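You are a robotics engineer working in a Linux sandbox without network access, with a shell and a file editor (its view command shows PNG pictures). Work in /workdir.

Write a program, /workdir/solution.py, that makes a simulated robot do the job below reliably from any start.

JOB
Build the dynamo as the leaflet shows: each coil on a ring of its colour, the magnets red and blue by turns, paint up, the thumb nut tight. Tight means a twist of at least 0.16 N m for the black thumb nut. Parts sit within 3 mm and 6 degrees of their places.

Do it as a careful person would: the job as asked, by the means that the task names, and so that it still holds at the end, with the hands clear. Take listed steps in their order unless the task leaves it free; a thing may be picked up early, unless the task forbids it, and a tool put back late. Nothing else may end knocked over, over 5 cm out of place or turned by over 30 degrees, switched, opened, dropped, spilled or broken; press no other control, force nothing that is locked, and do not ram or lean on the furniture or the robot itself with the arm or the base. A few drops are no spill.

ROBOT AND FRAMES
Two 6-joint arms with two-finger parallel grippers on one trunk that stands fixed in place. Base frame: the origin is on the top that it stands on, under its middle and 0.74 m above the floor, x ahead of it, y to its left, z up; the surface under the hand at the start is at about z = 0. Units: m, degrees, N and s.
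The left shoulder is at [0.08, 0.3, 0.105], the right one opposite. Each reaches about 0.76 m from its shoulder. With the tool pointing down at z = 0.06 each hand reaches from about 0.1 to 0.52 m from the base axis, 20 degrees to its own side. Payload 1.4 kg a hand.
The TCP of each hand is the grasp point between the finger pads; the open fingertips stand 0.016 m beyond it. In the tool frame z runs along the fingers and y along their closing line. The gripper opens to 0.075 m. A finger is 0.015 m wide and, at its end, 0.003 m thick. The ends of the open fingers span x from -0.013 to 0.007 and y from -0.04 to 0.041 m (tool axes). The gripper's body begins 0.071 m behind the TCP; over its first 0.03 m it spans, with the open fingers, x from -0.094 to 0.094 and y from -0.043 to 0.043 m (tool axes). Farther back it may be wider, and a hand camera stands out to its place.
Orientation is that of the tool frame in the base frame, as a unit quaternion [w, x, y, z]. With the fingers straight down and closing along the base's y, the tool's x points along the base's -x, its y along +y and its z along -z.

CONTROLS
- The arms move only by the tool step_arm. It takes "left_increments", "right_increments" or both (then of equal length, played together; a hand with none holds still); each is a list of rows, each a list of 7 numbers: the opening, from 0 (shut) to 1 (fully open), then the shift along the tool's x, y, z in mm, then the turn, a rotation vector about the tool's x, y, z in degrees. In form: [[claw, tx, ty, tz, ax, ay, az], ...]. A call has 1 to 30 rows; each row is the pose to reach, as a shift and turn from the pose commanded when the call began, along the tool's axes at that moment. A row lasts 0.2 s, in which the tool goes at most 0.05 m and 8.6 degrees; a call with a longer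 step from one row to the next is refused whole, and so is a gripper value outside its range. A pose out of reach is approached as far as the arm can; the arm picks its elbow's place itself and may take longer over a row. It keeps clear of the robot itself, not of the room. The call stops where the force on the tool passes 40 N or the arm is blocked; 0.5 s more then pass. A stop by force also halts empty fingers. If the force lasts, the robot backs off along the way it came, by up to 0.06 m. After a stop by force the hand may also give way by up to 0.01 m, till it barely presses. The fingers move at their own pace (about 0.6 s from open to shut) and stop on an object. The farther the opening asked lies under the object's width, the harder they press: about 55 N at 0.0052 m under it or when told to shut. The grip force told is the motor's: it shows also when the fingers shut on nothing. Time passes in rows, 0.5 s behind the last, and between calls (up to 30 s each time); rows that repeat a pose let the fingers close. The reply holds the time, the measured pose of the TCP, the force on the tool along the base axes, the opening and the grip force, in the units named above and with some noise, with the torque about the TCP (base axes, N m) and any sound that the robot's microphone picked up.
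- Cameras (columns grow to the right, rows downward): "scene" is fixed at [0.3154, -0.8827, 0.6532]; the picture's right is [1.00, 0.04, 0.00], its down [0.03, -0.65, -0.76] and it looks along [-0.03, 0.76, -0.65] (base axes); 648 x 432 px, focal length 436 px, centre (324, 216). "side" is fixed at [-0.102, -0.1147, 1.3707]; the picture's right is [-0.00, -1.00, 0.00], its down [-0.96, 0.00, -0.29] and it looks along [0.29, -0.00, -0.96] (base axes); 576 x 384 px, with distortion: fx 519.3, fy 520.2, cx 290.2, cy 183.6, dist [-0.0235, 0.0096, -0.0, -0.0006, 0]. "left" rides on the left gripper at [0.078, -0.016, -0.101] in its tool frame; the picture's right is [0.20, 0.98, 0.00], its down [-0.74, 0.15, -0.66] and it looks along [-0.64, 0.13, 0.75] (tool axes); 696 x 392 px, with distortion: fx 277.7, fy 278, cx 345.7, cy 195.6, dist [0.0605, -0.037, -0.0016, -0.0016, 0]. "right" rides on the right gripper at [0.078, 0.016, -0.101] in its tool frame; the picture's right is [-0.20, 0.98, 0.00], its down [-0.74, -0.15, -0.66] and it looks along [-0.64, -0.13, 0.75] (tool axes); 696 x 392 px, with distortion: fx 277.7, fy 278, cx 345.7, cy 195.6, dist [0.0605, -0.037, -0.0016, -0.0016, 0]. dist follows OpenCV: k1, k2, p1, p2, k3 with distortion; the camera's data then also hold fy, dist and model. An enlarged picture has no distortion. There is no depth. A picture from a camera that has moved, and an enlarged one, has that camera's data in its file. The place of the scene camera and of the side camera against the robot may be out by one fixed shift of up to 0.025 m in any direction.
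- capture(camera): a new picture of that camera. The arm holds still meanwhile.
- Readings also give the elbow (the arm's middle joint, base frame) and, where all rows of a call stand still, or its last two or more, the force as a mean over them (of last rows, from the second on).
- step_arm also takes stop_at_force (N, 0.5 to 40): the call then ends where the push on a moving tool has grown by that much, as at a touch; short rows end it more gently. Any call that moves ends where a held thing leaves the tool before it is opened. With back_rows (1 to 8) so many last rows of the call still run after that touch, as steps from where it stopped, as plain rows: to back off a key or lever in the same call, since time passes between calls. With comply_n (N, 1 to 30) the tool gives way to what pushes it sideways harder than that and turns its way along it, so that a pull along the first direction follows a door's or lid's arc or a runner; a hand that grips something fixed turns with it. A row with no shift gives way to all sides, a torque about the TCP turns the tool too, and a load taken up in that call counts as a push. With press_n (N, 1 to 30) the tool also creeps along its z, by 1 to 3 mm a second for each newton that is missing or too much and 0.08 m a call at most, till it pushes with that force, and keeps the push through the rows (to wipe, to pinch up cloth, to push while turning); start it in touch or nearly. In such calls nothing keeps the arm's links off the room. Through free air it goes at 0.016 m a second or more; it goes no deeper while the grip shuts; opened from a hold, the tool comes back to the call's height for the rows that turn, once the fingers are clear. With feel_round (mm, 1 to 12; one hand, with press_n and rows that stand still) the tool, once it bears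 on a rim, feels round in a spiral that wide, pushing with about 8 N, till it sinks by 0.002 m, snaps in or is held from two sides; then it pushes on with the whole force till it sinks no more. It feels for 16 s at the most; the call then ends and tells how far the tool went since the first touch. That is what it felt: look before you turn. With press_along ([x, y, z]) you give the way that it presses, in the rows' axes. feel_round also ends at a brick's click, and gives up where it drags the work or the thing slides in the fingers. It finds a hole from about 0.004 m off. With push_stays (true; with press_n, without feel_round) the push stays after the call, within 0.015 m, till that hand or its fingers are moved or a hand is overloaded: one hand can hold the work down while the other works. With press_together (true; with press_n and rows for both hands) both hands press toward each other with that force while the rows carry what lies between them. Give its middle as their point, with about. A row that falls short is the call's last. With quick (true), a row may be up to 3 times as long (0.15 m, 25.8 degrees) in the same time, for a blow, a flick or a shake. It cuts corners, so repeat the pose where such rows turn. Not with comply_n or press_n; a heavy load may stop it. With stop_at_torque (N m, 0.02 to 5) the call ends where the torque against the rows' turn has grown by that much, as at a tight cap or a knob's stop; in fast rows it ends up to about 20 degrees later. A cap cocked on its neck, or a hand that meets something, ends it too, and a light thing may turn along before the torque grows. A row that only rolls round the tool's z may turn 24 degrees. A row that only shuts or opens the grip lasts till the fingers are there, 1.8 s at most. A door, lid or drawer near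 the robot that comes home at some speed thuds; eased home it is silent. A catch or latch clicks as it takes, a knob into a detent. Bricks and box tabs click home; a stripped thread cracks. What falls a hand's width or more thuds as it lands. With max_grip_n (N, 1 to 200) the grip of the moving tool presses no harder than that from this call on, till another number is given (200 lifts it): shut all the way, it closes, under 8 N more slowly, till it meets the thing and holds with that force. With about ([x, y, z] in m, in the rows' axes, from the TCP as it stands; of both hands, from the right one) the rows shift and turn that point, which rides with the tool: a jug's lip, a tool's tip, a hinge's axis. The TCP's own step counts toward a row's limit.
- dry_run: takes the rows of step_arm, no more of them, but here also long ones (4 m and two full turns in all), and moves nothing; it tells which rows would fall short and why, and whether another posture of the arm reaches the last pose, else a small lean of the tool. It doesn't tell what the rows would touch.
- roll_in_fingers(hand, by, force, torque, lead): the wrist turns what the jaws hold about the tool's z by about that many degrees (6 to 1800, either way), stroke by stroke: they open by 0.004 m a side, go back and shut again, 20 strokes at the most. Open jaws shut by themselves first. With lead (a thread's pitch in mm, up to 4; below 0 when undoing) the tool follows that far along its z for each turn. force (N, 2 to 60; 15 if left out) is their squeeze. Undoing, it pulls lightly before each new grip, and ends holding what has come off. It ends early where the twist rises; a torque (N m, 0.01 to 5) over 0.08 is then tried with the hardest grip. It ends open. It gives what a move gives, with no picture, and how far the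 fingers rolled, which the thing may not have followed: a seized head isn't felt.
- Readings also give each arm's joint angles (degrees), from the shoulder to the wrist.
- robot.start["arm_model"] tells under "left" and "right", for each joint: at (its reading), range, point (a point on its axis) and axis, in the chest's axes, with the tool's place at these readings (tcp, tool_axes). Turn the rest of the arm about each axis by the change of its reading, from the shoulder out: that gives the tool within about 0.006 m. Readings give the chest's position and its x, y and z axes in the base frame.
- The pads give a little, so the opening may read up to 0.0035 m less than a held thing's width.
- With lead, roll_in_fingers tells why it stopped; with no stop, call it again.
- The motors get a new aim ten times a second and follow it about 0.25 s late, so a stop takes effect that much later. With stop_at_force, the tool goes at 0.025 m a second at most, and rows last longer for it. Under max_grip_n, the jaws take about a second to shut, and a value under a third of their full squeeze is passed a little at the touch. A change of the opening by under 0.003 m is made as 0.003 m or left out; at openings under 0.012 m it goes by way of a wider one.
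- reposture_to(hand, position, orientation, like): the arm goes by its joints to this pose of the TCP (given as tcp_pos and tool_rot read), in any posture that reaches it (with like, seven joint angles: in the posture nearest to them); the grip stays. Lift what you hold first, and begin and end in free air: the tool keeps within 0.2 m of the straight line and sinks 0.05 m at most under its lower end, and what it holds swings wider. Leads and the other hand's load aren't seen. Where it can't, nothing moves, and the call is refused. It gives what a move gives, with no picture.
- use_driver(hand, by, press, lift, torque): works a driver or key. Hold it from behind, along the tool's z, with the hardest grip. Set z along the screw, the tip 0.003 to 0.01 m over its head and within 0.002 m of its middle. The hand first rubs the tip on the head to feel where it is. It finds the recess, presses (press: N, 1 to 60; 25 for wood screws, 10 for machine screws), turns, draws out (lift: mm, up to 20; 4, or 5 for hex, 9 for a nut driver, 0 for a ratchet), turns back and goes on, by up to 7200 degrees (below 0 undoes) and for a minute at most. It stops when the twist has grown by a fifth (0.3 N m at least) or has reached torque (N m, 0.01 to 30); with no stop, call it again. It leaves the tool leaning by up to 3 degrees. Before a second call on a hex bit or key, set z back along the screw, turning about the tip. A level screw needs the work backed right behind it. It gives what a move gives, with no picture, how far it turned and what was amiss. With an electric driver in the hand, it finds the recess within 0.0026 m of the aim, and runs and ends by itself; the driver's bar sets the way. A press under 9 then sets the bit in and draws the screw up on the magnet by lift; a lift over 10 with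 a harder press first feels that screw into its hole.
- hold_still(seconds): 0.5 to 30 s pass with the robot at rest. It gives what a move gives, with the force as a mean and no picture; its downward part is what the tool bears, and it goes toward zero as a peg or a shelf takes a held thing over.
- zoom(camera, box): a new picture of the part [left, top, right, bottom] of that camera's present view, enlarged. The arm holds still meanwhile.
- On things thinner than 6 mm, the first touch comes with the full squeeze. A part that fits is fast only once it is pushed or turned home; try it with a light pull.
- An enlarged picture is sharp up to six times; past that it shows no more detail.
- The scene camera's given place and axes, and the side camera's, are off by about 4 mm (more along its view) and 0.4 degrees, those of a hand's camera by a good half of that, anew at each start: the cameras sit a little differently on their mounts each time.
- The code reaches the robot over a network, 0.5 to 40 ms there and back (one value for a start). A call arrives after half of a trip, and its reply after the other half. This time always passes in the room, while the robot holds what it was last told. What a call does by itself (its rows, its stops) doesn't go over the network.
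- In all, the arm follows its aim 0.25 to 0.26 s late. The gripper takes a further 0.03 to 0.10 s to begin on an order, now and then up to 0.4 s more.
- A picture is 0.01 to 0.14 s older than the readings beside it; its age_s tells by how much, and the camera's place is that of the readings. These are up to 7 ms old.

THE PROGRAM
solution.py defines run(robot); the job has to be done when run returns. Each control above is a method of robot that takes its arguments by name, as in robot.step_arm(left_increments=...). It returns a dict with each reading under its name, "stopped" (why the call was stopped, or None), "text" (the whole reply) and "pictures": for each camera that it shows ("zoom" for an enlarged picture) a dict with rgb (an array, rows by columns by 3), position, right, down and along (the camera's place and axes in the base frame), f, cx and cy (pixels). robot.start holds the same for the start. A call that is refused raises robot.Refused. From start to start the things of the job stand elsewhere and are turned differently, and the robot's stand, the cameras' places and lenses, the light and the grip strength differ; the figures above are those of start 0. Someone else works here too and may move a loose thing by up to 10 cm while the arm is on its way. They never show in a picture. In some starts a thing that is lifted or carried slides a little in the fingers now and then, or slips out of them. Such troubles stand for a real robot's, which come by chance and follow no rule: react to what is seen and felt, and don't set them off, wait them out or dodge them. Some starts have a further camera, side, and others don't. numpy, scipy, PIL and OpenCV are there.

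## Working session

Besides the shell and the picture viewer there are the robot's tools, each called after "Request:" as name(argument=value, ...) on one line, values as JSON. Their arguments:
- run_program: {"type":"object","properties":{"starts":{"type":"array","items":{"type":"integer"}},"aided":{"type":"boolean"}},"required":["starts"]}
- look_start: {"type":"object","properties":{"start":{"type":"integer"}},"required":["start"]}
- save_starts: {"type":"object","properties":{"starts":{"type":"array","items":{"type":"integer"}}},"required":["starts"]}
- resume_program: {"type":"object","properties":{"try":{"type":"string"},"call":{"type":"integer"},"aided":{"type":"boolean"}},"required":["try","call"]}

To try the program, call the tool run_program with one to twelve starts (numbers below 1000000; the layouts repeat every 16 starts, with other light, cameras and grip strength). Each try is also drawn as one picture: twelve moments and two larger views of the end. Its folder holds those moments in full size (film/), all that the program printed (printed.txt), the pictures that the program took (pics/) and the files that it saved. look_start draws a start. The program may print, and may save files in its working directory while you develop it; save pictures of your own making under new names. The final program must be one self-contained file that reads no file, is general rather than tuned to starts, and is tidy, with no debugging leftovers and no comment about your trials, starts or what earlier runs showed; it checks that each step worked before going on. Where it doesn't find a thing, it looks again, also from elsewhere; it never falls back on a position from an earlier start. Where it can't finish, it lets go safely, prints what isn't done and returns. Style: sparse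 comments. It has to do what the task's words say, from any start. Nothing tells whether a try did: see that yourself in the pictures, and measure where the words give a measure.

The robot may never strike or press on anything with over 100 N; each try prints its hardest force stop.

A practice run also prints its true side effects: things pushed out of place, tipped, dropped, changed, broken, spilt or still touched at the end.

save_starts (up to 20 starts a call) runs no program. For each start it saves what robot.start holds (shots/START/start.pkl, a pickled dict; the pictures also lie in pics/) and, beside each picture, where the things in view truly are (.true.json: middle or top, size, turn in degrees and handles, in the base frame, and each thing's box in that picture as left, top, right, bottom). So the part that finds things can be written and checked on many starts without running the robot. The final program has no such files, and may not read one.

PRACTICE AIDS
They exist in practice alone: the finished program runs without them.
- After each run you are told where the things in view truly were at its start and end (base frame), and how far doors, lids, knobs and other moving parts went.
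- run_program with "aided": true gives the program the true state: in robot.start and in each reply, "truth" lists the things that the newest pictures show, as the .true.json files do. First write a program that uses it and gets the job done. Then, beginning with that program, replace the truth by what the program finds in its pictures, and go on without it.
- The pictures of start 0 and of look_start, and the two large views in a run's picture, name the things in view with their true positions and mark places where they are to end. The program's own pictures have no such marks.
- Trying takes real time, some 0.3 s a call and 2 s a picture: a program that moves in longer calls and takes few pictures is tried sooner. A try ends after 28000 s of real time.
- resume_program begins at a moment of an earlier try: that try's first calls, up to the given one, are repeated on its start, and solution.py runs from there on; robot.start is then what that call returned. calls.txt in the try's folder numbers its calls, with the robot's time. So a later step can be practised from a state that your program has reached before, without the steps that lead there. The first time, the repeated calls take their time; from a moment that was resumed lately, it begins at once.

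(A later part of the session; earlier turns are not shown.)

```bash
cd /workdir && sed -n 620,1260p solution.py | cut -c1-130 | head -c 29000
```

```text
def hand_hulls(width, behind=-94.0):
    """Convex pieces of the hand as its camera sees it, in the tool frame, cut off at x = `behind`."""
    hulls = []
    for side in (-1, 1):
        for levels in ((TIP, 10, -8), (-8, -62)):
            hulls.append([(x, side * (width / 2 + y), z) for z in levels
                          for x in (7, max(finger_section(z)[0], behind)) for y in (0, finger_section(z)[1])])
    half = max(width / 2 + 30, 50)
    hulls.append([(x, y, z) for x in (12, -94) for y in (-half, half) for z in (-60, -100)])
    return [np.array(hull, float) for hull in hulls]


@lru_cache(None)
def hand_points(width):
    """Points all over the fingers, the gripper's body, its camera and the wrist, in the tool frame."""
    points = []
    for z in np.linspace(TIP, -56, 13):
        back, thick = finger_section(z)
        for x in np.linspace(7, back, 2 + int((7 - back) / 12)):
            points += [(x, side * (width / 2 + thick), z) for side in (-1, 1)]
        points += [(x, side * width / 2, z) for x in (7, back) for side in (-1, 1)]
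    half = max(width / 2 + 27, 45)
    points += [(x, y, -62) for x in np.linspace(-94, 12, 8) for y in np.linspace(-half, half, 9)]
    points += [(x, y, -75) for x in np.linspace(25, 100, 6) for y in np.linspace(-42, 42, 6)]
    rings = [polar(45, np.arange(0, 360, 30), z) - (43, 0, 0) for z in (-130, -200, -270)]
    return np.vstack([points] + rings)


class Arm:
    """One arm. `tool` is where the hand truly is: the reading, corrected by the joints' offsets."""

    def __init__(self, robot, name):
        self.robot, self.name = robot, name
        start = robot.start
        self.base = (np.array(start['chest position']) + start['arm_model'][name]['point'][0] * np.array([1, 1, 0]))
        self.base *= 1000
        self.offsets = np.zeros(6)
        self.note(start)
        self.opening = FULL_WIDTH
        self.wide = View(start['pictures'][name])
        self.mount = inverse(self.reading) @ self.wide.pose
        self.wood = None
        self.tips_found = False
        self.load, self.load_width = None, 0.0
        self.home = self.pose_at((-12 if name == 'right' else 0, 235, 150, 0, 0, 0))
        self.parked = False

    def note(self, reply):
        w, x, y, z = reply[self.name + '_tool_rot']
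        self.reading = frame(np.array(reply[self.name + '_tcp_pos']) * 1000,
                             Rotation.from_quat([x, y, z, w]).as_matrix())
        self.width = reply[self.name + '_grip_width'] * 1000
        self.force = np.array(reply[self.name + '_ft_force'])
        self.torque = np.array(reply[self.name + '_wrist_torque'])
        self.stopped = reply['stopped']

    def posture(self, pose):
        """The joints' axes at a pose of the tool, and the degrees left to the nearest joint limit."""
        cross = apply(pose, (-43.5, 0, -166.6))
        heading = bearing_of(cross - self.base)
        out, side, along = polar(1, heading), polar(1, heading + 90), pose[:3, 2]
        link = along - (along @ side) * side
        link /= np.linalg.norm(link)
        shoulder, wrist = self.base + 20 * out, cross - 74 * link
        span = np.linalg.norm(wrist - shoulder)

        def pitch(vector):
            return np.degrees(np.arctan2(vector @ out, vector[2]))

        spread = (UPPER_ARM ** 2 + span ** 2 - FOREARM ** 2) / (2 * UPPER_ARM * span)
        upper = pitch(wrist - shoulder) - np.degrees(np.arccos(np.clip(spread, -1, 1)))
        elbow = shoulder + turn(side * np.radians(upper)) @ UP * UPPER_ARM
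        fore = pitch(wrist - elbow) + 13.8
        rock = np.cross(side, link)
        spare = min(88 - abs(wrap(pitch(link) - fore)), 175 - fore + upper, fore - upper - 35,
                    118 - angle(rock, pose[:3, 0]))
        return Posture(np.array([self.base, shoulder, elbow, wrist, cross, cross]),
                       np.array([UP, side, side, side, rock, along]), spare)

    def bent(self, pose, offsets):
        points, axes, _ = self.posture(pose)
        for point, axis, offset in zip(points[::-1], axes[::-1], offsets[::-1]):
            twist = turn(axis * offset)
            pose = frame(point - twist @ point, twist) @ pose
        return pose

    @property
    def tool(self):
        return self.bent(self.reading, self.offsets)

    pose = tool

    def spare(self, pose):
        return self.posture(self.bent(pose, -self.offsets)).spare

    def within_reach(self, pose):
        """The pose, leaned outward as far as the wrist needs."""
        side = polar(1, bearing_of(pose[:3, 3] - self.base) + 90)
        for lean in range(0, 40, 2):
            leaned = frame(pose[:3, 3], turn(-side * np.radians(lean)) @ pose[:3, :3])
            if self.spare(leaned) > 2:
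                return leaned
        return pose

    def stance(self, pose):
        """A pose as bearing, radius and height about the base, then roll and tilt."""
        axes = pose[:3, :3] @ FLIP
        tilt = between(UP, axes[:, 2])
        yaw = bearing_of((tilt.T @ axes)[:, 0])
        heading = bearing_of(pose[:3, 3] - self.base)
        return np.array([heading, apart(pose[:3, 3], self.base), pose[2, 3], wrap(yaw - heading),
                         *(about_z(-heading) @ turn_of(tilt))[:2]])

    def pose_at(self, stance):
        heading, radius, z, roll, *tilt = stance
        place = polar(radius, heading, z) + self.base * (1, 1, 0)
        return frame(place, about_z(heading) @ turn([*tilt, 0]) @ pointing_down(roll))

    def rows(self, poses):
        back = inverse(self.reading)
        steps = [back @ self.bent(pose, -self.offsets) for pose in poses]
        return [[self.opening / FULL_WIDTH, *step[:3, 3].tolist(), *np.degrees(turn_of(step)).tolist()]
                for step in steps]

    def send(self, rows, **options):
        self.note(self.robot.step_arm(**{self.name + '_increments': rows}, **options))

    def stay(self, count=1, **options):
        self.send([[self.opening / FULL_WIDTH, 0, 0, 0, 0, 0, 0]] * count, **options)

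    def follow(self, corners, pace=40.0, **options):
        """Goes smoothly along a chain of poses, at most `pace` mm a row."""
        corners = [self.tool] + list(corners)
        steps = [inverse(a) @ b for a, b in zip(corners, corners[1:])]
        lengths = [max(np.linalg.norm(step[:3, 3]) / pace, np.degrees(np.linalg.norm(turn_of(step))) / 7.5, 1e-6)
                   for step in steps]
        marks = np.append(0, np.cumsum(lengths))
        count = int(np.ceil(marks[-1] + min(marks[-1], 2)))
        speeds = np.minimum(np.minimum(np.arange(count) + 1, count - np.arange(count)), 3.0)
        while marks[-1] * speeds.max() / speeds.sum() > 1:
            speeds = np.insert(speeds, len(speeds) // 2, speeds.max())
        poses = []
        for mark in np.cumsum(speeds) / speeds.sum() * marks[-1]:
            k = min(np.searchsorted(marks, mark) - 1, len(steps) - 1)
            share = (mark - marks[k]) / lengths[k]
            poses.append(corners[k] @ frame(steps[k][:3, 3] * share, turn(turn_of(steps[k]) * share)))
        for chunk in np.array_split(np.arange(len(poses)), 1 + (len(poses) - 1) // 23):
            self.send(self.rows(poses[max(chunk[0] - 1, 0):chunk[-1] + 1]), **options)
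            if self.stopped:
                break

    def settle(self, goal):
        for _ in range(2):
            miss = goal[:3, 3] - self.tool[:3, 3]
            if np.linalg.norm(miss) < 1.2:
                break
            self.follow([frame(0.75 * miss) @ self.tool], 15.0)

    def creep(self, goal):
        """A fine move that always ends from above and from one side, to take up the joints' play and friction."""
        back = polar(4, bearing_of(goal[:3, 3] - self.base) - 90, 6)
        step = inverse(self.tool) @ goal
        if np.linalg.norm(step[:3, 3]) > 15 or np.linalg.norm(turn_of(step)) > np.radians(5):
            self.follow([raised(self.tool, 4), frame(back) @ goal], 10.0)
        self.send(self.rows([frame(back * share) @ goal for share in (0.6, 1, 0.8, 0.55, 0.3, 0.13, 0)]))
        self.check_hold()
        if self.stopped or self.force[2] > 14:
            raise Trouble(f'something is in the way of the {self.name} hand')

    def twist(self, centre, roll, **options):
        """Rolls the upright hand about a point."""
        start = self.stance(self.tool)[3]
        rolls = np.linspace(start, roll, int(abs(roll - start) / 7.2) + 2)[1:]
        self.send(self.rows([self.upright(centre, each) for each in rolls]), **options)

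    def upright(self, place, roll):
        return frame(place, pointing_down(bearing_of(place - self.base) + roll))

    def roll_range(self, place):
        rolls = [roll for roll in range(-80, 81, 5) if self.spare(self.upright(place, roll)) > 2.5]
        if len(rolls) < 5:
            raise Trouble(f'the {self.name} wrist has no room to turn')
        return rolls[0], rolls[-1]

    def grip(self, opening, force=None):
        self.opening = min(opening, FULL_WIDTH)
        self.stay(**({} if force is None else {'max_grip_n': force}))

    def take(self, part):
        part.put(part.pose, self)
        part.local[1, 3] -= apply(inverse(self.tool), part.middle)[1]
        self.load, self.load_width = part, self.width

    def holds(self):
        return self.width > self.load_width - 4

    def check_hold(self):
        if self.load is not None and (not self.holds() or 'left the tool' in (self.stopped or '')):
            raise Trouble(f'the {self.load} slipped out of the fingers')

    def aim(self, view):
        """Sets the view's camera from the present calibration; gives the change."""
        before, tool = view.pose, self.bent(view.reading, self.offsets)
        view.pose = tool @ self.mount
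        return view.pose @ inverse(before)

    def look(self, points=None):
        """A picture of the hand camera: all of it, or enlarged round the points."""
        if points is None:
            view = View(self.robot.capture(camera=self.name)['pictures'][self.name], self.wood)
        else:
            self.wide.pose = self.tool @ self.mount
            size = self.wide.size
            pixels = np.clip(self.wide.project(np.asarray(points, float)), 0, size)
            low, high = pixels.min(0), pixels.max(0)
            half = size * np.clip(((high - low) / size).max(), 0.19, 1.0) / 2
            middle = np.clip((low + high) / 2, half, size - half)
            box = np.rint([*(middle - half), *(middle + half)]).astype(int).tolist()
            view = View(self.robot.zoom(camera=self.name, box=box)['pictures']['zoom'], self.wood)
        view.reading, view.width = self.reading, self.width
        self.aim(view)
        self.mask_hand(view)
        return view

    def mask_hand(self, view, behind=-94.0):
        tool = view.pose @ inverse(self.mount)
        view.blind[:] = 0
        for hull in hand_hulls(view.width, behind):
            view.cover(apply(tool, hull))
        grow = 1 + 2 * int(np.ceil(0.6 * view.scale_at(tool[:3, 3])))
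        view.blind = cv2.dilate(view.blind, np.ones((grow, grow), np.uint8))

    def find_fingertips(self):
        """Corrects the camera's place on the hand by the outline of the open fingers."""
        if self.tips_found:
            return
        points, ways = [], []
        for side in (-1, 1):
            for z in np.linspace(13, -5, 10):
                points.append((7, side * (self.width / 2 + finger_section(z)[1]), z))
                ways.append((0, side, 0))
            points += [(7, side * (self.width / 2 + y), TIP) for y in (1.5, 2.0)] * 2
            ways += [(0, 0, 1)] * 4
        points, ways = np.array(points), np.array(ways)
        view = self.look(apply(self.tool, [(7, y, z) for y in (-52, 52) for z in (-12, 30)]))
        view.pose = self.mount.copy()
        line = np.arange(-8.0, 8.1)
        shifts = np.stack(np.meshgrid(line, line, line[::2]), -1).reshape(-1, 3) @ view.pose[:3, :3].T
        inner, outer = (np.log(view.colours(view.project(points + side * ways - shifts[:, None])).sum(-1) + 20)
                        for side in (-1, 1))
        view.pose[:3, 3] += shifts[np.clip(outer - inner, -0.3, 0.3).sum(1).argmax()]
        steps = np.arange(-1.5, 1.5, 0.05)
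        normals = np.cross(points - view.eye, np.where(ways[:, 2:] > 0, (0, 1, 0), ways * 0.175 - (0, 0, 1)))
        normals /= np.linalg.norm(normals, axis=1, keepdims=True)
        for _ in range(3):
            light = view.colours(view.project(points[:, None] + steps[None, :, None] * ways[:, None])).sum(-1)
            rise = np.gradient(gaussian_filter1d(light, 3), axis=1)
            misses, shift = -steps[rise.argmax(1)] * (ways * normals).sum(1), np.zeros(3)
            for _ in range(6):
                weight = (rise.max(1) > 2.5) / (1 + ((misses - normals @ shift) / 0.3) ** 2)
                shift = np.linalg.solve(normals.T @ (normals * weight[:, None]) + 0.002 * np.eye(3),
                                        normals.T @ (misses * weight))
            view.pose[:3, 3] += shift
        if min(weight[:14].mean(), weight[14:].mean()) > 0.7 and weight[ways[:, 2] > 0].mean() > 0.3:
            self.mount, self.tips_found = view.pose, True


STOCK = {'yellow': 2, 'green': 2, 'white': 2, 'sleeve': 1, 'bearing': 2, 'rotor': 1, 'red': 2, 'blue': 2, 'nut': 1}
COILS, MAGNETS = ('yellow', 'green', 'white'), ('red', 'blue')
REVERSIBLE = COILS + ('sleeve', 'bearing')
HUES = {'yellow': (0.03, 1.25), 'green': (-1.4, 0.3), 'white': (-0.22, -0.37), 'red': (1.2, -0.27),
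        'blue': (-1.0, -1.07), 'orange': (0.6, 0.48)}
SEED_TONES = {'sleeve': 'brass', 'bearing': 'dark', 'nut': 'dark', 'rotor': 'orange'}
MAP_X, MAP_Y = np.arange(100.0, 800, 8), np.arange(-720.0, 720, 8)
LEAFLET_WIDTH, LEAFLET_DEPTH, LEAFLET_SLOPE = 420.0, 190.0, 1.4
ROBOT_ZONE = 205.0


class Part:
    """A thing on the table, or one that rides `on` a hand or on another part."""

    def __init__(self, kind, pose, doubt=0.0):
        self.kind, self.shape, self.doubt = kind, SHAPES[kind], doubt
        self.local, self.on = pose, None

    def __str__(self):
        return name_of(self.kind)

    @property
    def pose(self):
        return self.local if self.on is None else self.on.pose @ self.local

    @property
    def place(self):
        return self.pose[:3, 3]

    @property
    def middle(self):
        return apply(self.pose, UP * (17 if self.kind == 'rotor' else self.shape.height / 2))

    def put(self, pose, on=None):
        self.local, self.on = pose if on is None else inverse(on.pose) @ pose, on

    def solids(self, seen_from=np.eye(4)):
        """The part as upright cylinders, in the frame `seen_from`."""
        pose = inverse(seen_from) @ self.pose
        result = []
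        for x, y, radius, foot, top in [(0, 0, self.shape.radius, 0, self.shape.height), *self.shape.solids]:
            x, y, z = apply(pose, (x, y, 0))
            result.append(Solid(x, y, radius, z + foot, z + top))
        return result

    def outline(self, margin=0.0):
        angles = np.arange(0, 360, 15)
        rings = [polar(self.shape.radius + margin, angles, z) for z in (0, self.shape.height)]
        return apply(self.pose, np.vstack(rings))


def name_of(kind):
    return kind + ' coil' * (kind in COILS) + ' magnet' * (kind in MAGNETS)


def level(pose, z=None):
    """The same place and heading, but upright."""
    place = pose[:3, 3] if z is None else (*pose[:2, 3], z)
    return frame(place, about_z(bearing_of(pose[:3, 0])))


def patches(view, tone, z, smallest, largest):
    """The middles of the patches of a tone whose radius on the level z lies between the limits."""
    mask = (view.mask(tone) & (view.blind == 0)).astype(np.uint8)
    middles = []
    for contour in cv2.findContours(mask, cv2.RETR_LIST, cv2.CHAIN_APPROX_NONE)[0]:
        if len(contour) > 12 and cv2.contourArea(contour, True) < 0:
            hull = view.on_level(cv2.convexHull(contour)[:, 0], z)
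            (x, y), radius = cv2.minEnclosingCircle(hull[:, :2].astype(np.float32))
            if smallest < radius < largest and apart((x, y), view.eye) < 2.0 * (view.eye[2] - z):
                middles.append(np.array([x, y, z]))
    return middles


def spot_stator(view):
    """Finds the stator from pairs of opposite rings, even with a camera that is degrees out."""
    shape = SHAPES['stator']
    rings = [ring for colour in COILS for ring in patches(view, colour, PLATE_TOP, 13, 30)]
    guesses = []
    for a, b in combinations(rings, 2):
        scale = apart(a, b) / 108
        if 0.8 < scale < 1.25:
            middle = view.eye + ((a + b) / 2 - view.eye) / scale - PLATE_TOP * UP
            guesses.append(best_shift(view, shape.probes[:2], frame(middle, about_z(bearing_of(a - b))), 3, 1.5))
    guesses = sorted(guesses, key=lambda guess: -guess[1])[:3]
    fits = [fit(view, shape, pose, (6, 4, 2.5, 1.5, 0.6, 0.5), (10, 5)) for pose, score in guesses if score > 0.2]
    fits = [found for found in fits if found.quality > 0.75 and found.count > 80]
    return max(fits, key=lambda found: found.quality) if fits else None


def spot_parts(view, kind):
    """All parts of a kind that the view shows standing on the table."""
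    shape = SHAPES[kind]
    top = shape.height
    found = []
    for middle in patches(view, SEED_TONES.get(kind, kind), top, 0.55 * shape.radius, 1.3 * shape.radius + 12):
        pose, score = best_shift(view, shape.probes, frame(middle - top * UP), 13.5, 1.5)
        if score < 0.3:
            continue
        fitted = find(view, kind, pose, 4, (4, 2) if kind == 'rotor' else (3, 0.5))
        place = view.on_level(view.project(fitted.pose[:3, 3] + top * UP), top) - top * UP
        scale = view.scale_at(place)
        if fitted.quality > (0.55 if scale < 2 else 0.72) and fitted.count > 12:
            part = Part(kind, frame(place, level(fitted.pose)[:3, :3]), 1 / (scale * score * fitted.quality))
            if part.doubt < 1.7 and view.lookup(view.project(part.outline()))[2].mean() > 0.7 and on_wood(view, part):
                found.append(part)
    return found


def looks_like(view, kind, pose):
    """Whether a coil or a magnet at this pose shows its colour on top, however dim the light is there."""
    if kind not in COILS + MAGNETS:
        return True
    top = polar(11, np.arange(0, 360, 15), SHAPES[kind].height)
    rows, cols, shown = view.lookup(view.project(apply(pose, top)))
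    a, b, _ = np.median(view.tones[rows, cols][shown], 0) - view.wood if shown.any() else (0, 0, 0)
    return min(HUES, key=lambda name: apart(HUES[name], (a, b))) == kind


def on_wood(view, part, share=0.5):
    """Whether bare table shows round the part, as it does not round a printed one."""
    ring = polar(part.shape.radius + 9, np.arange(0, 360, 10)) + part.place
    rows, cols, shown = view.lookup(view.project(ring[~hidden(ring, view.eye, part.solids(), 2)]))
    return shown.sum() > 5 and view.mask('wood')[rows, cols][shown].mean() > share


class Calibration:
    """A Kalman filter over the joint offsets of both arms and the stator's x, y and heading."""

    def __init__(self, arms):
        self.arms = arms
        self.stator = None
        self.spread = np.diag(np.append(np.radians([1.5, 1.5, 1.5, 3, 3, 3] * 2), [500, 500, 2]) ** 2)

    def stator_pose(self):
        return frame((*self.stator[:2], 0), about_z(np.degrees(self.stator[2])))

    def release_stator(self, mm, degrees):
        self.spread[12:, 12:] += np.diag([mm, mm, np.radians(degrees)]) ** 2

    def update(self, arm, view, pose, noise):
        """Takes in a sighting of the stator's foot, or of what says as much; gives its new pose.

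        `noise` is for x, y, z, the two tilts and the heading; infinite where the sighting tells nothing.
        """
        own = slice(6 * self.arms.index(arm), 6 * self.arms.index(arm) + 6)
        self.spread[own, own] += np.eye(6) * np.radians(0.06) ** 2
        if self.stator is None:
            self.stator = np.array([*pose[:2, 3], np.radians(wrap(bearing_of(pose[:3, 0]), 60))])
        used = np.isfinite(noise)
        before = state = np.concatenate([each.offsets for each in self.arms] + [self.stator])
        for _ in range(3):
            points, axes, _ = arm.posture(view.pose @ inverse(arm.mount))
            tilt = turn_of(between(UP, pose[:3, 2]))
            heading = wrap(bearing_of(pose[:3, 0]) - np.degrees(self.stator[2]), 60)
            miss = np.array([*(pose[:2, 3] - self.stator[:2]), pose[2, 3], *tilt[:2], np.radians(heading)])[used]
            slope = np.zeros((6, 15))
            slope[:, own] = np.hstack([np.cross(axes, pose[:3, 3] - points), axes]).T
            slope[[0, 1, 5], [12, 13, 14]] = -1
            slope = slope[used]
            expected = slope @ self.spread @ slope.T + np.diag(np.array(noise)[used]) ** 2
            gain = self.spread @ slope.T @ np.linalg.inv(expected)
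            state = before - gain @ (miss - slope @ (state - before))
            self.arms[0].offsets, self.arms[1].offsets, self.stator = state[:6], state[6:12], state[12:]
            pose = arm.aim(view) @ pose
        self.spread -= gain @ slope @ self.spread
        return pose


class Bench:
    """What is known to stand on the table, and how much room it leaves."""

    def __init__(self, arms):
        self.arms = arms
        self.columns = [np.zeros(3)] + [arm.base for arm in arms]
        self.parts = []
        self.stator = None
        self.last_seen = {}
        self.suspect = None
        self.front, self.left_wall = np.full(len(MAP_Y), 2000.0), MAP_Y[-1]
        self.ring_votes = np.zeros((len(PEGS), len(COILS)))

    def read_rings(self, view):
        self.ring_votes += [[likeness(view, [[Probe(colour, 18.4, PLATE_TOP, ALL, x, y)]], self.stator.pose,
                                      np.zeros((1, 3)))[0] for colour in COILS] for x, y, _ in PEGS]

    def rings(self):
        """Each peg with the colour of its ring; there are two rings of each colour."""
        pegs, columns = linear_sum_assignment(-np.tile(self.ring_votes, 2))
        return [(PEGS[peg], COILS[column % 3]) for peg, column in zip(pegs, columns)]

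    def other(self, arm):
        return self.arms[1 - self.arms.index(arm)]

    def loose(self, *kinds):
        return [part for part in self.parts if part.on is None and part.kind in (kinds or STOCK)]

    def add(self, kind, pose, on):
        self.parts.append(Part(kind, pose))
        self.parts[-1].put(pose, on)
        return self.parts[-1]

    def lose(self, part):
        self.last_seen[part.kind] = part.middle
        self.parts.remove(part)

    def missing(self):
        return [kind for kind, count in STOCK.items() if sum(part.kind == kind for part in self.parts) < count]

    def take_in(self, views):
        """Adds the loose parts that the views show, and moves those that are seen elsewhere."""
        seen = [part for view in views for kind in STOCK for part in spot_parts(view, kind)
                if self.in_work_area(part.place, part.shape.radius)]
        suspect = self.suspect
        if suspect is not None:
            # It seemed upright from afar but not from close by, so it may be leaning on something.
            seen = [part for part in seen if part.kind != suspect.kind or apart(part.place, suspect.place) > 12]
        kept = []
        for part in sorted(seen, key=lambda part: part.doubt):
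            if all(apart(part.place, other.place) > part.shape.radius + other.shape.radius for other in kept):
                kept.append(part)
        for kind, count in STOCK.items():
            fresh = [part for part in kept if part.kind == kind]
            stale = self.loose(kind)
            for old in list(stale):
                same = [part for part in fresh if apart(part.place, old.place) < old.shape.radius + 15]
                if same:
                    old.put(same[0].pose)
                    fresh.remove(same[0])
                    stale.remove(old)
            for old in stale:
                if any(self.bare(view, old.place) for view in views):
                    self.lose(old)
            self.parts += fresh[:count - sum(part.kind == kind for part in self.parts)]

    def strangers(self, view, kind):
        """Places on the table where the view shows the kind's tone, but no part is known."""
        radius, height = SHAPES[kind][:2]
        places = []
        for place in patches(view, SEED_TONES.get(kind, kind), height, 0.4 * radius, 1.3 * radius + 15):
            known = [(part.place, part.shape.radius + 12) for part in self.parts] + [(each, 30) for each in places]
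            if (self.in_work_area(place) and all(apart(place, other) > size for other, size in known)
                    and on_wood(view, Part(kind, frame(place * (1, 1, 0))), 0.3)):
                places.append(place)
        return sorted(places, key=lambda place: apart(place, view.eye))[:4]

    def spot_fallen(self, views, kind, near):
        """A part that lies near the place, on the table or on other things. A doubt under 1 is a sure find."""
        for view in views:
            for part in self.parts:
                view.explain(part.outline(4), [SKINS[part.kind].tones[0], 'orange'] + ['dim'] * (part.kind != 'rotor'))
            for peg, colour in self.rings():
                for radius, tone in ((25, SKINS[colour].tones[0]), (13, 'gold')):
                    view.explain(apply(self.stator.pose, polar(radius, np.arange(0, 360, 15), PLATE_TOP) + peg), [tone])
        bodies = np.array([part.solids()[0] for part in self.parts + [self.stator]])
        pose, score = locate_fallen(views, kind, near * (1, 1, 0), bodies)
        part = Part(kind, pose, SKINS[kind].least / max(score, 1e-3))
        if part.doubt < 1.6 and (self.in_work_area(part.middle) or apart(part.middle, self.stator.place) < 95):
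            return part
        return None

    def in_work_area(self, place, radius=8.0):
        taken = [(self.stator.place, 82 + radius), ((0, 0), 55)] + [(arm.base, 70) for arm in self.arms]
        return (place[0] > -30 and -680 < place[1] < self.left_wall
                and all(apart(place, other) > size for other, size in taken)
                and min(self.behind_front(place + (0, y, 0), 0) for y in (-25, 0, 25)) < 10)

    @staticmethod
    def bare(view, place):
        rows, cols, shown = view.lookup(view.project(polar(9, np.arange(0, 360, 30), 5) + place))
        return shown.all() and view.mask('wood')[rows, cols].all() and view.mask('-brass')[rows, cols].all()

    def map_table(self, views):
        """Finds the wall on the left, and for each y how far ahead the table is free of the leaflet."""
        cells = np.stack([*np.meshgrid(MAP_X, MAP_Y), np.zeros((len(MAP_Y), len(MAP_X)))], -1)
        free, paper = np.zeros((2, *cells.shape[:2]), np.uint8)
        for view in views:
            rows, cols, shown = view.lookup(view.project(cells))
            shown &= np.linalg.norm(cells - view.eye, axis=-1) < 2.2 * view.eye[2]
            free |= cv2.morphologyEx((shown & view.mask('wood')[rows, cols]).astype(np.uint8), cv2.MORPH_OPEN,
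                                     np.ones((3, 3)))
            paper |= shown & view.mask('paper')[rows, cols]
        self.left_wall = MAP_Y[free.sum(1) > 3].max(initial=self.stator.place[1] + 520) - 30
        paper[(MAP_X < 340) | (np.linalg.norm(cells - self.stator.place, axis=-1) < 90)] = 0
        paper = cv2.morphologyEx(paper & (1 - free), cv2.MORPH_CLOSE, np.ones((3, 3)))
        sheets = cv2.morphologyEx(paper, cv2.MORPH_OPEN, np.ones((11, 2)))
        self.front = np.where(sheets.any(1), MAP_X[sheets.argmax(1)] - 4, 2000.0)
        # Print and shadows hide some of the leaflet, so its whole width is laid where it fits best.
        fits = cv2.boxFilter(paper - 2.0 * free, -1, (12, round(LEAFLET_WIDTH / 8)), anchor=(0, -1),
                             borderType=cv2.BORDER_CONSTANT)
        best = fits.max(0)
        peaks = np.flatnonzero((best > max(0.5 * best.max(), 0.2)) & (best >= np.append(best[1:], 0) - 0.01))
        if len(peaks):
            edge, middles = MAP_X[peaks[0]] - 4, MAP_Y[fits[:, peaks[0]] > best[peaks[0]] - 0.03]
            beside = abs(MAP_Y - np.clip(MAP_Y, middles[0], middles[-1])) > LEAFLET_WIDTH / 2
            self.front = np.minimum(self.front, edge + LEAFLET_DEPTH * beside)

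    def behind_front(self, points, margin):
        front = minimum_filter1d(self.front, 1 + 2 * round(margin / 8))
        return points[..., 0] + margin - np.interp(points[..., 1], MAP_Y, front)

    def things(self, without=()):
        """What stands on the table as upright cylinders: x, y, radius, foot, top."""
        standing = [part for part in self.parts + [self.stator]
                    if part is not None and part not in without and not isinstance(part.on, Arm)]
        return np.array([solid for part in standing for solid in part.solids()], float).reshape(-1, 5)

    def tall_things(self, arm):
        """The other arm in its parking pose and the left wall, as upright cylinders."""
        othe
```

```bash
cd /workdir && cat p5_move.py p6_look.py
```

```text
# How high above a part's foot the fingertips take it, how wide it is there, how the hand may lean
# when it mounts the part, and the opening with which the fingertips can press on the part's top.
Hold = namedtuple('Hold', 'bite width leans straddle')
HOLDS = {'sleeve': Hold(9, 18, (0, 8, 16), 13), 'bearing': Hold(2.8, 30, (0, 8), 19),
         'rotor': Hold(11, 42, (0, 8, 16), 33), 'nut': Hold(4.5, 32, (0,), 19),
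         **dict.fromkeys(COILS, Hold(4, 36, (0, 8, 16), 24)), **dict.fromkeys(MAGNETS, Hold(8.5, 25, (0, 8), 13))}
LEANS, ROLLS, SIDEWAYS = range(-32, 39, 7), range(-110, 111, 10), (-90, -80, 80, 90)


def pinching(arm, point, roll, lean):
    axes = pointing_down(bearing_of(point - arm.base) + roll, lean)
    return frame(point - 11 * axes[:, 2], axes)


def tip_depth(lean):
    return 5 * np.cos(np.radians(lean)) + 7 * abs(np.sin(np.radians(lean)))


def width_between(part, tool):
    """How wide the part is between the fingers."""
    return part.shape.height if abs(part.pose[:3, 2] @ tool[:3, 1]) > 0.7 else HOLDS[part.kind].width


def landing_cost(part, tilt):
    """Let go at this tilt, a part falls upright, on its side or upside down: ever more work is left."""
    tilt = abs(wrap(tilt, 180 if part.kind in REVERSIBLE else 360))
    beyond = min(tilt, 180 - tilt) - np.degrees(np.arctan2(part.shape.radius, part.shape.height / 2))
    rest = 90 if beyond > 0 else 180 * round(tilt / 180)
    return rest / 6 + abs(tilt - rest) / 6 + max(18 - abs(beyond), 0) / 2


def carrying(part, tool, goal):
    """The pose of the tool, turned as little as can be from `tool`, that brings the held part to the goal."""
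    axes = between(tool[:3, :3] @ part.local[:3, 2], goal[:3, 2]) @ tool[:3, :3]
    return frame(goal[:3, 3] - axes @ part.local[:3, 3], axes)


class Mover:
    """Plans grasps and takes the hands about, one at a time, while the other arm is parked."""

    def __init__(self, robot, bench):
        self.robot, self.bench, self.arms = robot, bench, bench.arms
        self.caution = 0.0
        self.dead_ends = []

    def travel(self, arm, goal):
        self.park(self.bench.other(arm))
        arm.parked = False
        self.move(arm, goal)

    def park(self, arm):
        if not arm.parked:
            self.move(arm, arm.home)
            arm.parked = True

    def way_out(self, arm, stance):
        place = self.bench.beyond_robot(arm.pose_at(stance)[:3, 3])
        return np.array([bearing_of(place - arm.base), apart(place, arm.base), *stance[2:]])

    def routes(self, arm, first, last):
        """Chains of stances from the first to the last: the straight one, then detours."""
        def leg(a, b, timing=1.0, bulge=0.0):
            span = abs(b - a)
            shares = np.linspace(0, 1, int(max(span[0] / 2, span[1] / 14, span[3] / 5)) + 2)
            stances = a + (b - a) * shares[:, None]
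            stances[:, 3] = a[3] + (b - a)[3] * (shares ** timing if timing > 0 else 1 - (1 - shares) ** -timing)
            stances[:, 1] += bulge * np.sin(np.pi * shares)
            return stances

        if (abs(last - first)[[0, 1, 3]] < (6, 35, 25)).all():
            yield leg(first, last)
            return
        out, back = self.way_out(arm, first), self.way_out(arm, last)
        for timing, bulge in ((1, 0), (3, 0), (-3, 0), (1, -70), (1, 70)):
            middle = [self.way_out(arm, stance) for stance in leg(out, back, timing, bulge)]
            yield np.vstack([leg(first, out), middle, leg(back, last)])

    def route(self, arm, goal):
        """A chain of poses to the goal, no higher than the things on the way need."""
        first, last = arm.stance(arm.tool), arm.stance(goal)
        points = np.vstack([hand_points(round(width)) for width in (arm.width, max(arm.opening, arm.width))])
        if arm.load is not None:
            rings = [arm.load.outline(-inset) for inset in range(0, int(arm.load.shape.radius), 14)]
            points = np.vstack([points, apply(inverse(arm.tool), np.vstack(rings))])
        things, tall = self.bench.things(), self.bench.tall_things(arm)
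        floor = 19.0 if apart(goal[:3, 3], arm.tool[:3, 3]) > 40 else 0.0
        options = []
        for stances in self.routes(arm, first, last):
            clouds = [apply(arm.pose_at(stance), points) for stance in stances]
            rooms = np.array([self.bench.headroom(cloud, 10, things, floor) for cloud in clouds])
            heights = stances[:, 2] + np.maximum(11 + min(self.caution, 24) - rooms, 0)
            overlap = max(10 - min(gaps(cloud, tall).min() for cloud in clouds), 0)
            options.append((heights.max() + 10 * overlap + 15 * len(options), stances, heights))
            if not overlap and heights.max() < max(first[2], last[2], 125) + 1:
                break
        _, stances, heights = min(options, key=lambda option: option[0])
        way = np.append(0, np.cumsum(np.linalg.norm(np.diff(stances[:, [0, 1, 3]] * (6, 1, 1), axis=0), axis=1)))
        stances[:, 2] = (np.minimum(heights, 190) - 0.7 * abs(way[:, None] - way)).max(1)
        return [arm.within_reach(arm.pose_at(stance)) for stance in stances] + [goal]

    def move(self, arm, goal):
        goal = arm.within_reach(goal)
        arm.follow(self.route(arm, goal))
        arm.check_hold()
        if arm.stopped:
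            self.caution += 8
        if arm.stopped or np.linalg.norm(arm.tool[:3, 3] - goal[:3, 3]) > 20:
            raise self.dead_end(arm, goal, f'the {arm.name} arm did not get through')

    def dead_end(self, arm, pose, reason):
        """Notes a pose that failed, so that the next plan prefers another."""
        self.dead_ends.append((arm, pose))
        return Trouble(reason)

    def grasp_cost(self, arm, pose, width, rise, posts):
        """How tight it is for the joints and among the other things; infinite if it cannot be done."""
        spare = min(arm.spare(pose), arm.spare(raised(pose, rise)))
        if spare > 2.5:
            points = apply(raised(pose, 5), hand_points(width + 12))
            failures = sum(each is arm and apart(goal[:3, 3], pose[:3, 3]) < 25
                           and np.linalg.norm(turn_of(inverse(goal) @ pose)) < 0.5 for each, goal in self.dead_ends)
            for margin, cost in ((14, 0), (9, 1.5), (5, 4), (2, 10)):
                if self.bench.headroom(points, margin, posts) > 0:
                    return cost + max(7 - spare, 0) / 2 + 6 * failures
        return np.inf

    def best_grasp(self, arm, foot, part, lean, rise=20.0, near_roll=0.0, rolls=ROLLS):
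        """The best way round for the hand to hold the part upright at `foot`, as cost and pose."""
        hold, posts = HOLDS[part.kind], self.bench.posts(arm, [part])
        options = []
        for roll in rolls:
            pose = pinching(arm, foot + UP * (hold.bite + tip_depth(lean)), roll, lean)
            rolling = (abs(roll) + abs(roll - near_roll)) / 120
            options.append((self.grasp_cost(arm, pose, hold.width, rise, posts) + rolling, pose))
        least, best = np.inf, None
        for cost, pose in sorted(options, key=lambda option: option[0]):
            if cost < least:
                cost += self.crowding(arm, pose)
            if cost < least:
                least, best = cost, pose
        return least, best

    def turnovers(self, part):
        """Ways to take a fallen part and tip it by leaning the hand: cost, arm, grasp and last lean."""
        axis, middle = part.pose[:3, 2], part.middle
        options = []
        for high in (False, True):
            for arm in self.arms:
                posts = self.bench.posts(arm, [part])
                for roll, lean in product(range(-120, 121, 6), LEANS):
                    held = pinching(arm, middle, roll, lean)[:3, :3].T @ axis
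                    by_faces = abs(held[1]) > 0.7
                    skew = np.hypot(held[0], held[2]) if by_faces else abs(held[1])
                    if skew > 0.35:
                        continue
                    lift = 3 + (0.5 * part.shape.radius if by_faces else 0.35 * part.shape.height * abs(axis[2]))
                    z = max(middle[2] + high * lift, tip_depth(lean) + 1.5)
                    grasp = pinching(arm, np.append(middle[:2], z), roll, lean)
                    width = width_between(part, grasp)
                    cost = min(self.grasp_cost(arm, raised(grasp, -4), width, 34, posts),
                               self.grasp_cost(arm, grasp, width, 30, posts) + 10) + 15 * skew + 5 * high
                    options += [(cost + landing_cost(part, angle(pointing_down(0, last) @ held, UP))
                                 + (abs(lean) + abs(last)) / 15, arm, grasp, last) for last in LEANS if cost < np.inf]
            options.sort(key=lambda option: option[0])
            if options and options[0][0] < 9:
                break
        return options

    def crowding(self, arm, pose):
        """The cost of coming near the robot's own body, from a dry run to the pose and ever wider round it."""
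        if self.bench.beyond_robot(pose[:3, 3])[0] <= pose[0, 3]:
            return 0.0
        way = self.route(arm, arm.within_reach(raised(pose, 35)))
        trials = [(np.inf, each) for each in [arm.tool, *way[::-1 - len(way) // 11][::-1], pose]]
        for play, cost in ((5, 15), (11, 4), (19, 1.5)):
            trials += [(cost, frame(shift) @ pose) for shift in polar(play, np.arange(0, 360, 72))]
        costs, poses = zip(*trials)
        other = self.bench.other(arm)
        reply = self.robot.dry_run(**{arm.name + '_increments': arm.rows(poses),
                                      other.name + '_increments': other.rows([other.home] * len(poses))})
        return max((costs[int(row) - 1] for row in re.findall(r'fall short: row (\d+)', reply['text'])), default=0.0)
STATOR_NOISE = (0.5, 0.5, 0.5, 0.003, 0.003, 0.003)
ROTOR_NOISE = (1.0, 1.0, 0.7, 0.025, 0.025, np.inf)
HEIGHT_NOISE = (np.inf, np.inf, 0.8, np.inf, np.inf, np.inf)

# Rounds of looks over the table: how far out the hand is, a shift of its headings, and its roll.
SWEEPS = ((290, -14, -90), (290, 0, 90), (360, -22, -90), (360, -8, 90), (240, 8, 90))


class Looker(Mover):
    """Finds things with the hand cameras, and calibrates the arms on what it sees."""

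    def __init__(self, robot):
        self.right, self.left = arms = [Arm(robot, 'right'), Arm(robot, 'left')]
        super().__init__(robot, Bench(arms))
        self.calibration = Calibration(arms)

    @property
    def stator(self):
        return self.bench.stator

    @property
    def builder(self):
        return min(self.arms, key=lambda arm: apart(arm.base, self.stator.place))

    def lookouts(self, arm, radius, shift, roll):
        """Poses from which the arm's camera covers its half of the table. None goes near the left wall."""
        for heading in np.array((-35, -8, 19, 46) if arm is self.right else (-58, -31, -4, 23)) + shift:
            pose = arm.pose_at((heading, radius, 150, roll, 0, 0))
            if pose[1, 3] < (160 if self.stator is None else max(self.stator.place[1] + 340, 160)):
                yield frame(self.bench.beyond_robot(pose[:3, 3]), pose[:3, :3])

    def survey(self):
        views = []
        for arm in self.arms:
            for sweep in SWEEPS[1:] + SWEEPS[:1]:
                for pose in self.lookouts(arm, *sweep):
                    arm.opening = 14.0 if arm.tips_found else FULL_WIDTH
                    self.travel(arm, pose)
                    arm.find_fingertips()
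                    view = arm.look()
                    views.append((arm, view))
                    found = spot_stator(view)
                    if found:
                        self.note_stator(arm, view, found.pose)
                if self.stator is not None:
                    break
            else:
                raise GiveUp('the stator was not found')
            arm.wood = np.median([view.wood for each, view in views if each is arm], 0)
            for roll in (45, -45):
                self.look_over(arm, self.stator.place, roll)
                view = arm.look(self.stator.outline(25))
                found = spot_stator(view)
                if found:
                    self.note_stator(arm, view, found.pose)
                    self.bench.read_rings(view)
            views.append((arm, arm.look()))
        for arm, view in views:
            arm.aim(view)
        views = [view for _, view in views]
        self.bench.map_table(views)
        self.bench.take_in(views)

    def look_over(self, arm, place, roll=0.0):
        """Takes the hand high, to where its camera has a clear view of the place."""
        heading = bearing_of(place - arm.base)
        spot = place - polar(15, heading + roll)
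        spot = arm.base + polar(np.clip(apart(spot, arm.base), 230, 350), bearing_of(spot - arm.base))
        spot = self.bench.beyond_robot(np.minimum(spot, (np.inf, self.bench.left_wall - 135, np.inf)))
        if apart(spot, place) > 60:
            roll = roll / 3
        arm.opening = FULL_WIDTH if arm.load is None else 0.0
        self.travel(arm, arm.upright(np.array([*spot[:2], 135]), roll))

    def nearer_arm(self, place):
        return min(self.arms, key=lambda arm: apart(arm.base, place) + 60 * arm.parked)

    def glance(self, arm, kind):
        """Looks round, and closer at what may be a part of this kind; gives the view and those places."""
        view = arm.look()
        places = self.bench.strangers(view, kind)
        rim = polar(SHAPES[kind].radius + 25, np.arange(0, 360, 45))
        self.bench.take_in([view] + [arm.look(rim + place) for place in places])
        return view, places

    def clues(self, kind):
        """Places where a missing part may be: where it was last, then wherever its colour shows."""
        if kind in self.bench.last_seen:
            yield self.bench.last_seen[kind]
        places = []
        for sweep in SWEEPS:
            done = len(places)
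            for arm in sorted(self.arms, key=lambda arm: arm.parked):
                for pose in self.lookouts(arm, *sweep):
                    arm.opening = 14.0
                    self.travel(arm, pose)
                    for place in self.glance(arm, kind)[1]:
                        if all(apart(place, other) > 45 for other in places):
                            places.append(place)
                    if kind not in self.bench.missing():
                        return
            yield from places[done:]
        yield self.stator.place

    def examine(self, kind, near):
        """Looks at a place from three sides, till the part is seen standing; else gives one that has fallen."""
        for _ in range(2):
            arm, views = self.nearer_arm(near), []
            for roll in (0, 60, -60):
                self.look_over(arm, near, roll)
                views.append(self.glance(arm, kind)[0])
                if kind not in self.bench.missing():
                    return None
            fallen = self.bench.spot_fallen(views, kind, near)
            if fallen is None or apart(fallen.middle, near) < 30:
                break
            near = fallen.middle
        return fallen

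    def note_stator(self, arm, view, pose):
        pose = self.calibration.update(arm, view, pose, STATOR_NOISE)
        if self.stator is None:
            self.bench.stator = Part('stator', np.eye(4))
        self.stator.put(self.calibration.stator_pose())
        slip = wrap(bearing_of(self.stator.pose[:3, 0]) - bearing_of(pose[:3, 0]))
        return pose @ frame(axes=about_z(60 * round(slip / 60)))

    def fit_wheel(self, arm, wheel, span, covering):
        held = arm.load
        view = arm.look(np.vstack([wheel.outline(span)] + ([] if held is None else [held.outline()])))
        if held is not None:
            arm.mask_hand(view, 0.0)
            found = fit(view, held.shape, held.pose, (1, 0.6, 0.5), (1, 1))
            if found.quality < 0.7 or np.linalg.norm((found.pose - held.pose)[:2, 3]) > 0.7:
                self.look_in_hand(arm)
            arm.mask_hand(view)
            view.cover(held.outline(1))
        solids = self.bench.solids_round(wheel, wheel.pose)
        solids += [solid for part in covering for solid in part.solids(wheel.pose)]
        found = fit(view, wheel.shape, wheel.pose, (4, 2.5, 1.5, 0.6, 0.5), (3, 1.5), solids)
        for search, within in ((locate_wheel, span), (locate, 7)):
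            if found.quality < 0.88:
                found = better(found, search(view, wheel.shape, wheel.pose, within, (3, 1.5), solids))
        # The rotor has play on the shaft and tips toward its heavier side.
        for axis in polar(np.radians(2.5), np.arange(0, 360, 60)):
            if found.quality < 0.8 and wheel is not self.stator:
                tipped = frame(wheel.place, turn(axis) @ level(wheel.pose)[:3, :3])
                found = better(found, locate(view, wheel.shape, tipped, 4, (3, 1.5), solids))
        return view, found

    def sight(self, arm, wheel, covering=()):
        """Where the stator or the mounted rotor is, as this hand sees it now. Checks the held part too."""
        for span in (7, 110):
            view, found = self.fit_wheel(arm, wheel, span, covering)
            if found.quality > 0.7 and found.count > 50:
                break
        else:
            raise Trouble(f'the {wheel} is not where it was')
        if np.linalg.norm((found.pose - wheel.pose)[:2, 3]) > 8:
            self.calibration.release_stator(50, 20)
        if wheel is self.stator:
            return self.note_stator(arm, view, found.pose)
        drop = frame(-wheel.local[2, 3] * UP)
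        pose = self.calibration.update(arm, view, found.pose @ drop, ROTOR_NOISE) @ inverse(drop)
        self.stator.put(self.calibration.stator_pose())
        wheel.put(frame(wheel.place, pose[:3, :3]), wheel.on)
        return pose

    def seat_pose(self, arm, kind, seat, filled=False):
        """The seat as this hand sees it. The rotor hides its own seat, so that one is reckoned."""
        pose = seat.on.pose @ frame(seat.place)
        if kind == 'rotor':
            return pose
        return self.sight(arm, seat.on, [Part(kind, pose)] * filled) @ frame(seat.place)

    def close_look(self, arm, part):
        """Finds exactly where a loose part stands."""
        view = arm.look(part.outline(14))
        found = find(view, part.kind, part.pose, 16, (4, 1.0), self.bench.solids_round(part, part.pose))
        if found.quality < 0.72 or not looks_like(view, part.kind, found.pose):
            self.bench.lose(part)
            self.bench.suspect = part
            raise Trouble(f'the {part} is not where it was')
        part.put(level(self.calibration.update(arm, view, found.pose, HEIGHT_NOISE)))

    def look_in_hand(self, arm):
        part = arm.load
        view = arm.look(part.outline(8))
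        if part.kind != 'rotor':
            arm.mask_hand(view, 0.0)
        found = Fit(part.pose)
        for tilt in (0, 12, -12, 24, -24):
            guess = arm.tool @ frame(axes=turn([0, np.radians(tilt), 0])) @ part.local
            found = better(found, find(view, part.kind, guess, 8, (2, 3)))
            if found.quality > 0.8:
                break
        if found.quality < 0.65:
            raise Trouble(f'the {part} has shifted in the fingers')
        part.put(found.pose, arm)

    def see_in_seat(self, arm, kind, seat):
        """The pose of a part of this kind relative to the seat, or None if there is none near it."""
        target = self.seat_pose(arm, kind, seat, True)
        sample = Part(kind, target)
        view = arm.look(sample.outline(8))
        if kind in MAGNETS + ('nut',):
            height = height_over(view, *(('dark', 15.5) if kind == 'nut' else (kind, 12.5)), target)
            return None if height is None else frame(UP * height)
        solids = self.bench.solids_round(sample, target)
        found = Fit(target)
        for height in (0, 6):
            found = better(found, find(view, kind, raised(target, height), 4, (4, 5), solids))
            if found.quality > 0.85:
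                break
        if found.quality > 0.65 and looks_like(view, kind, found.pose):
            return inverse(target) @ found.pose
        return None
```

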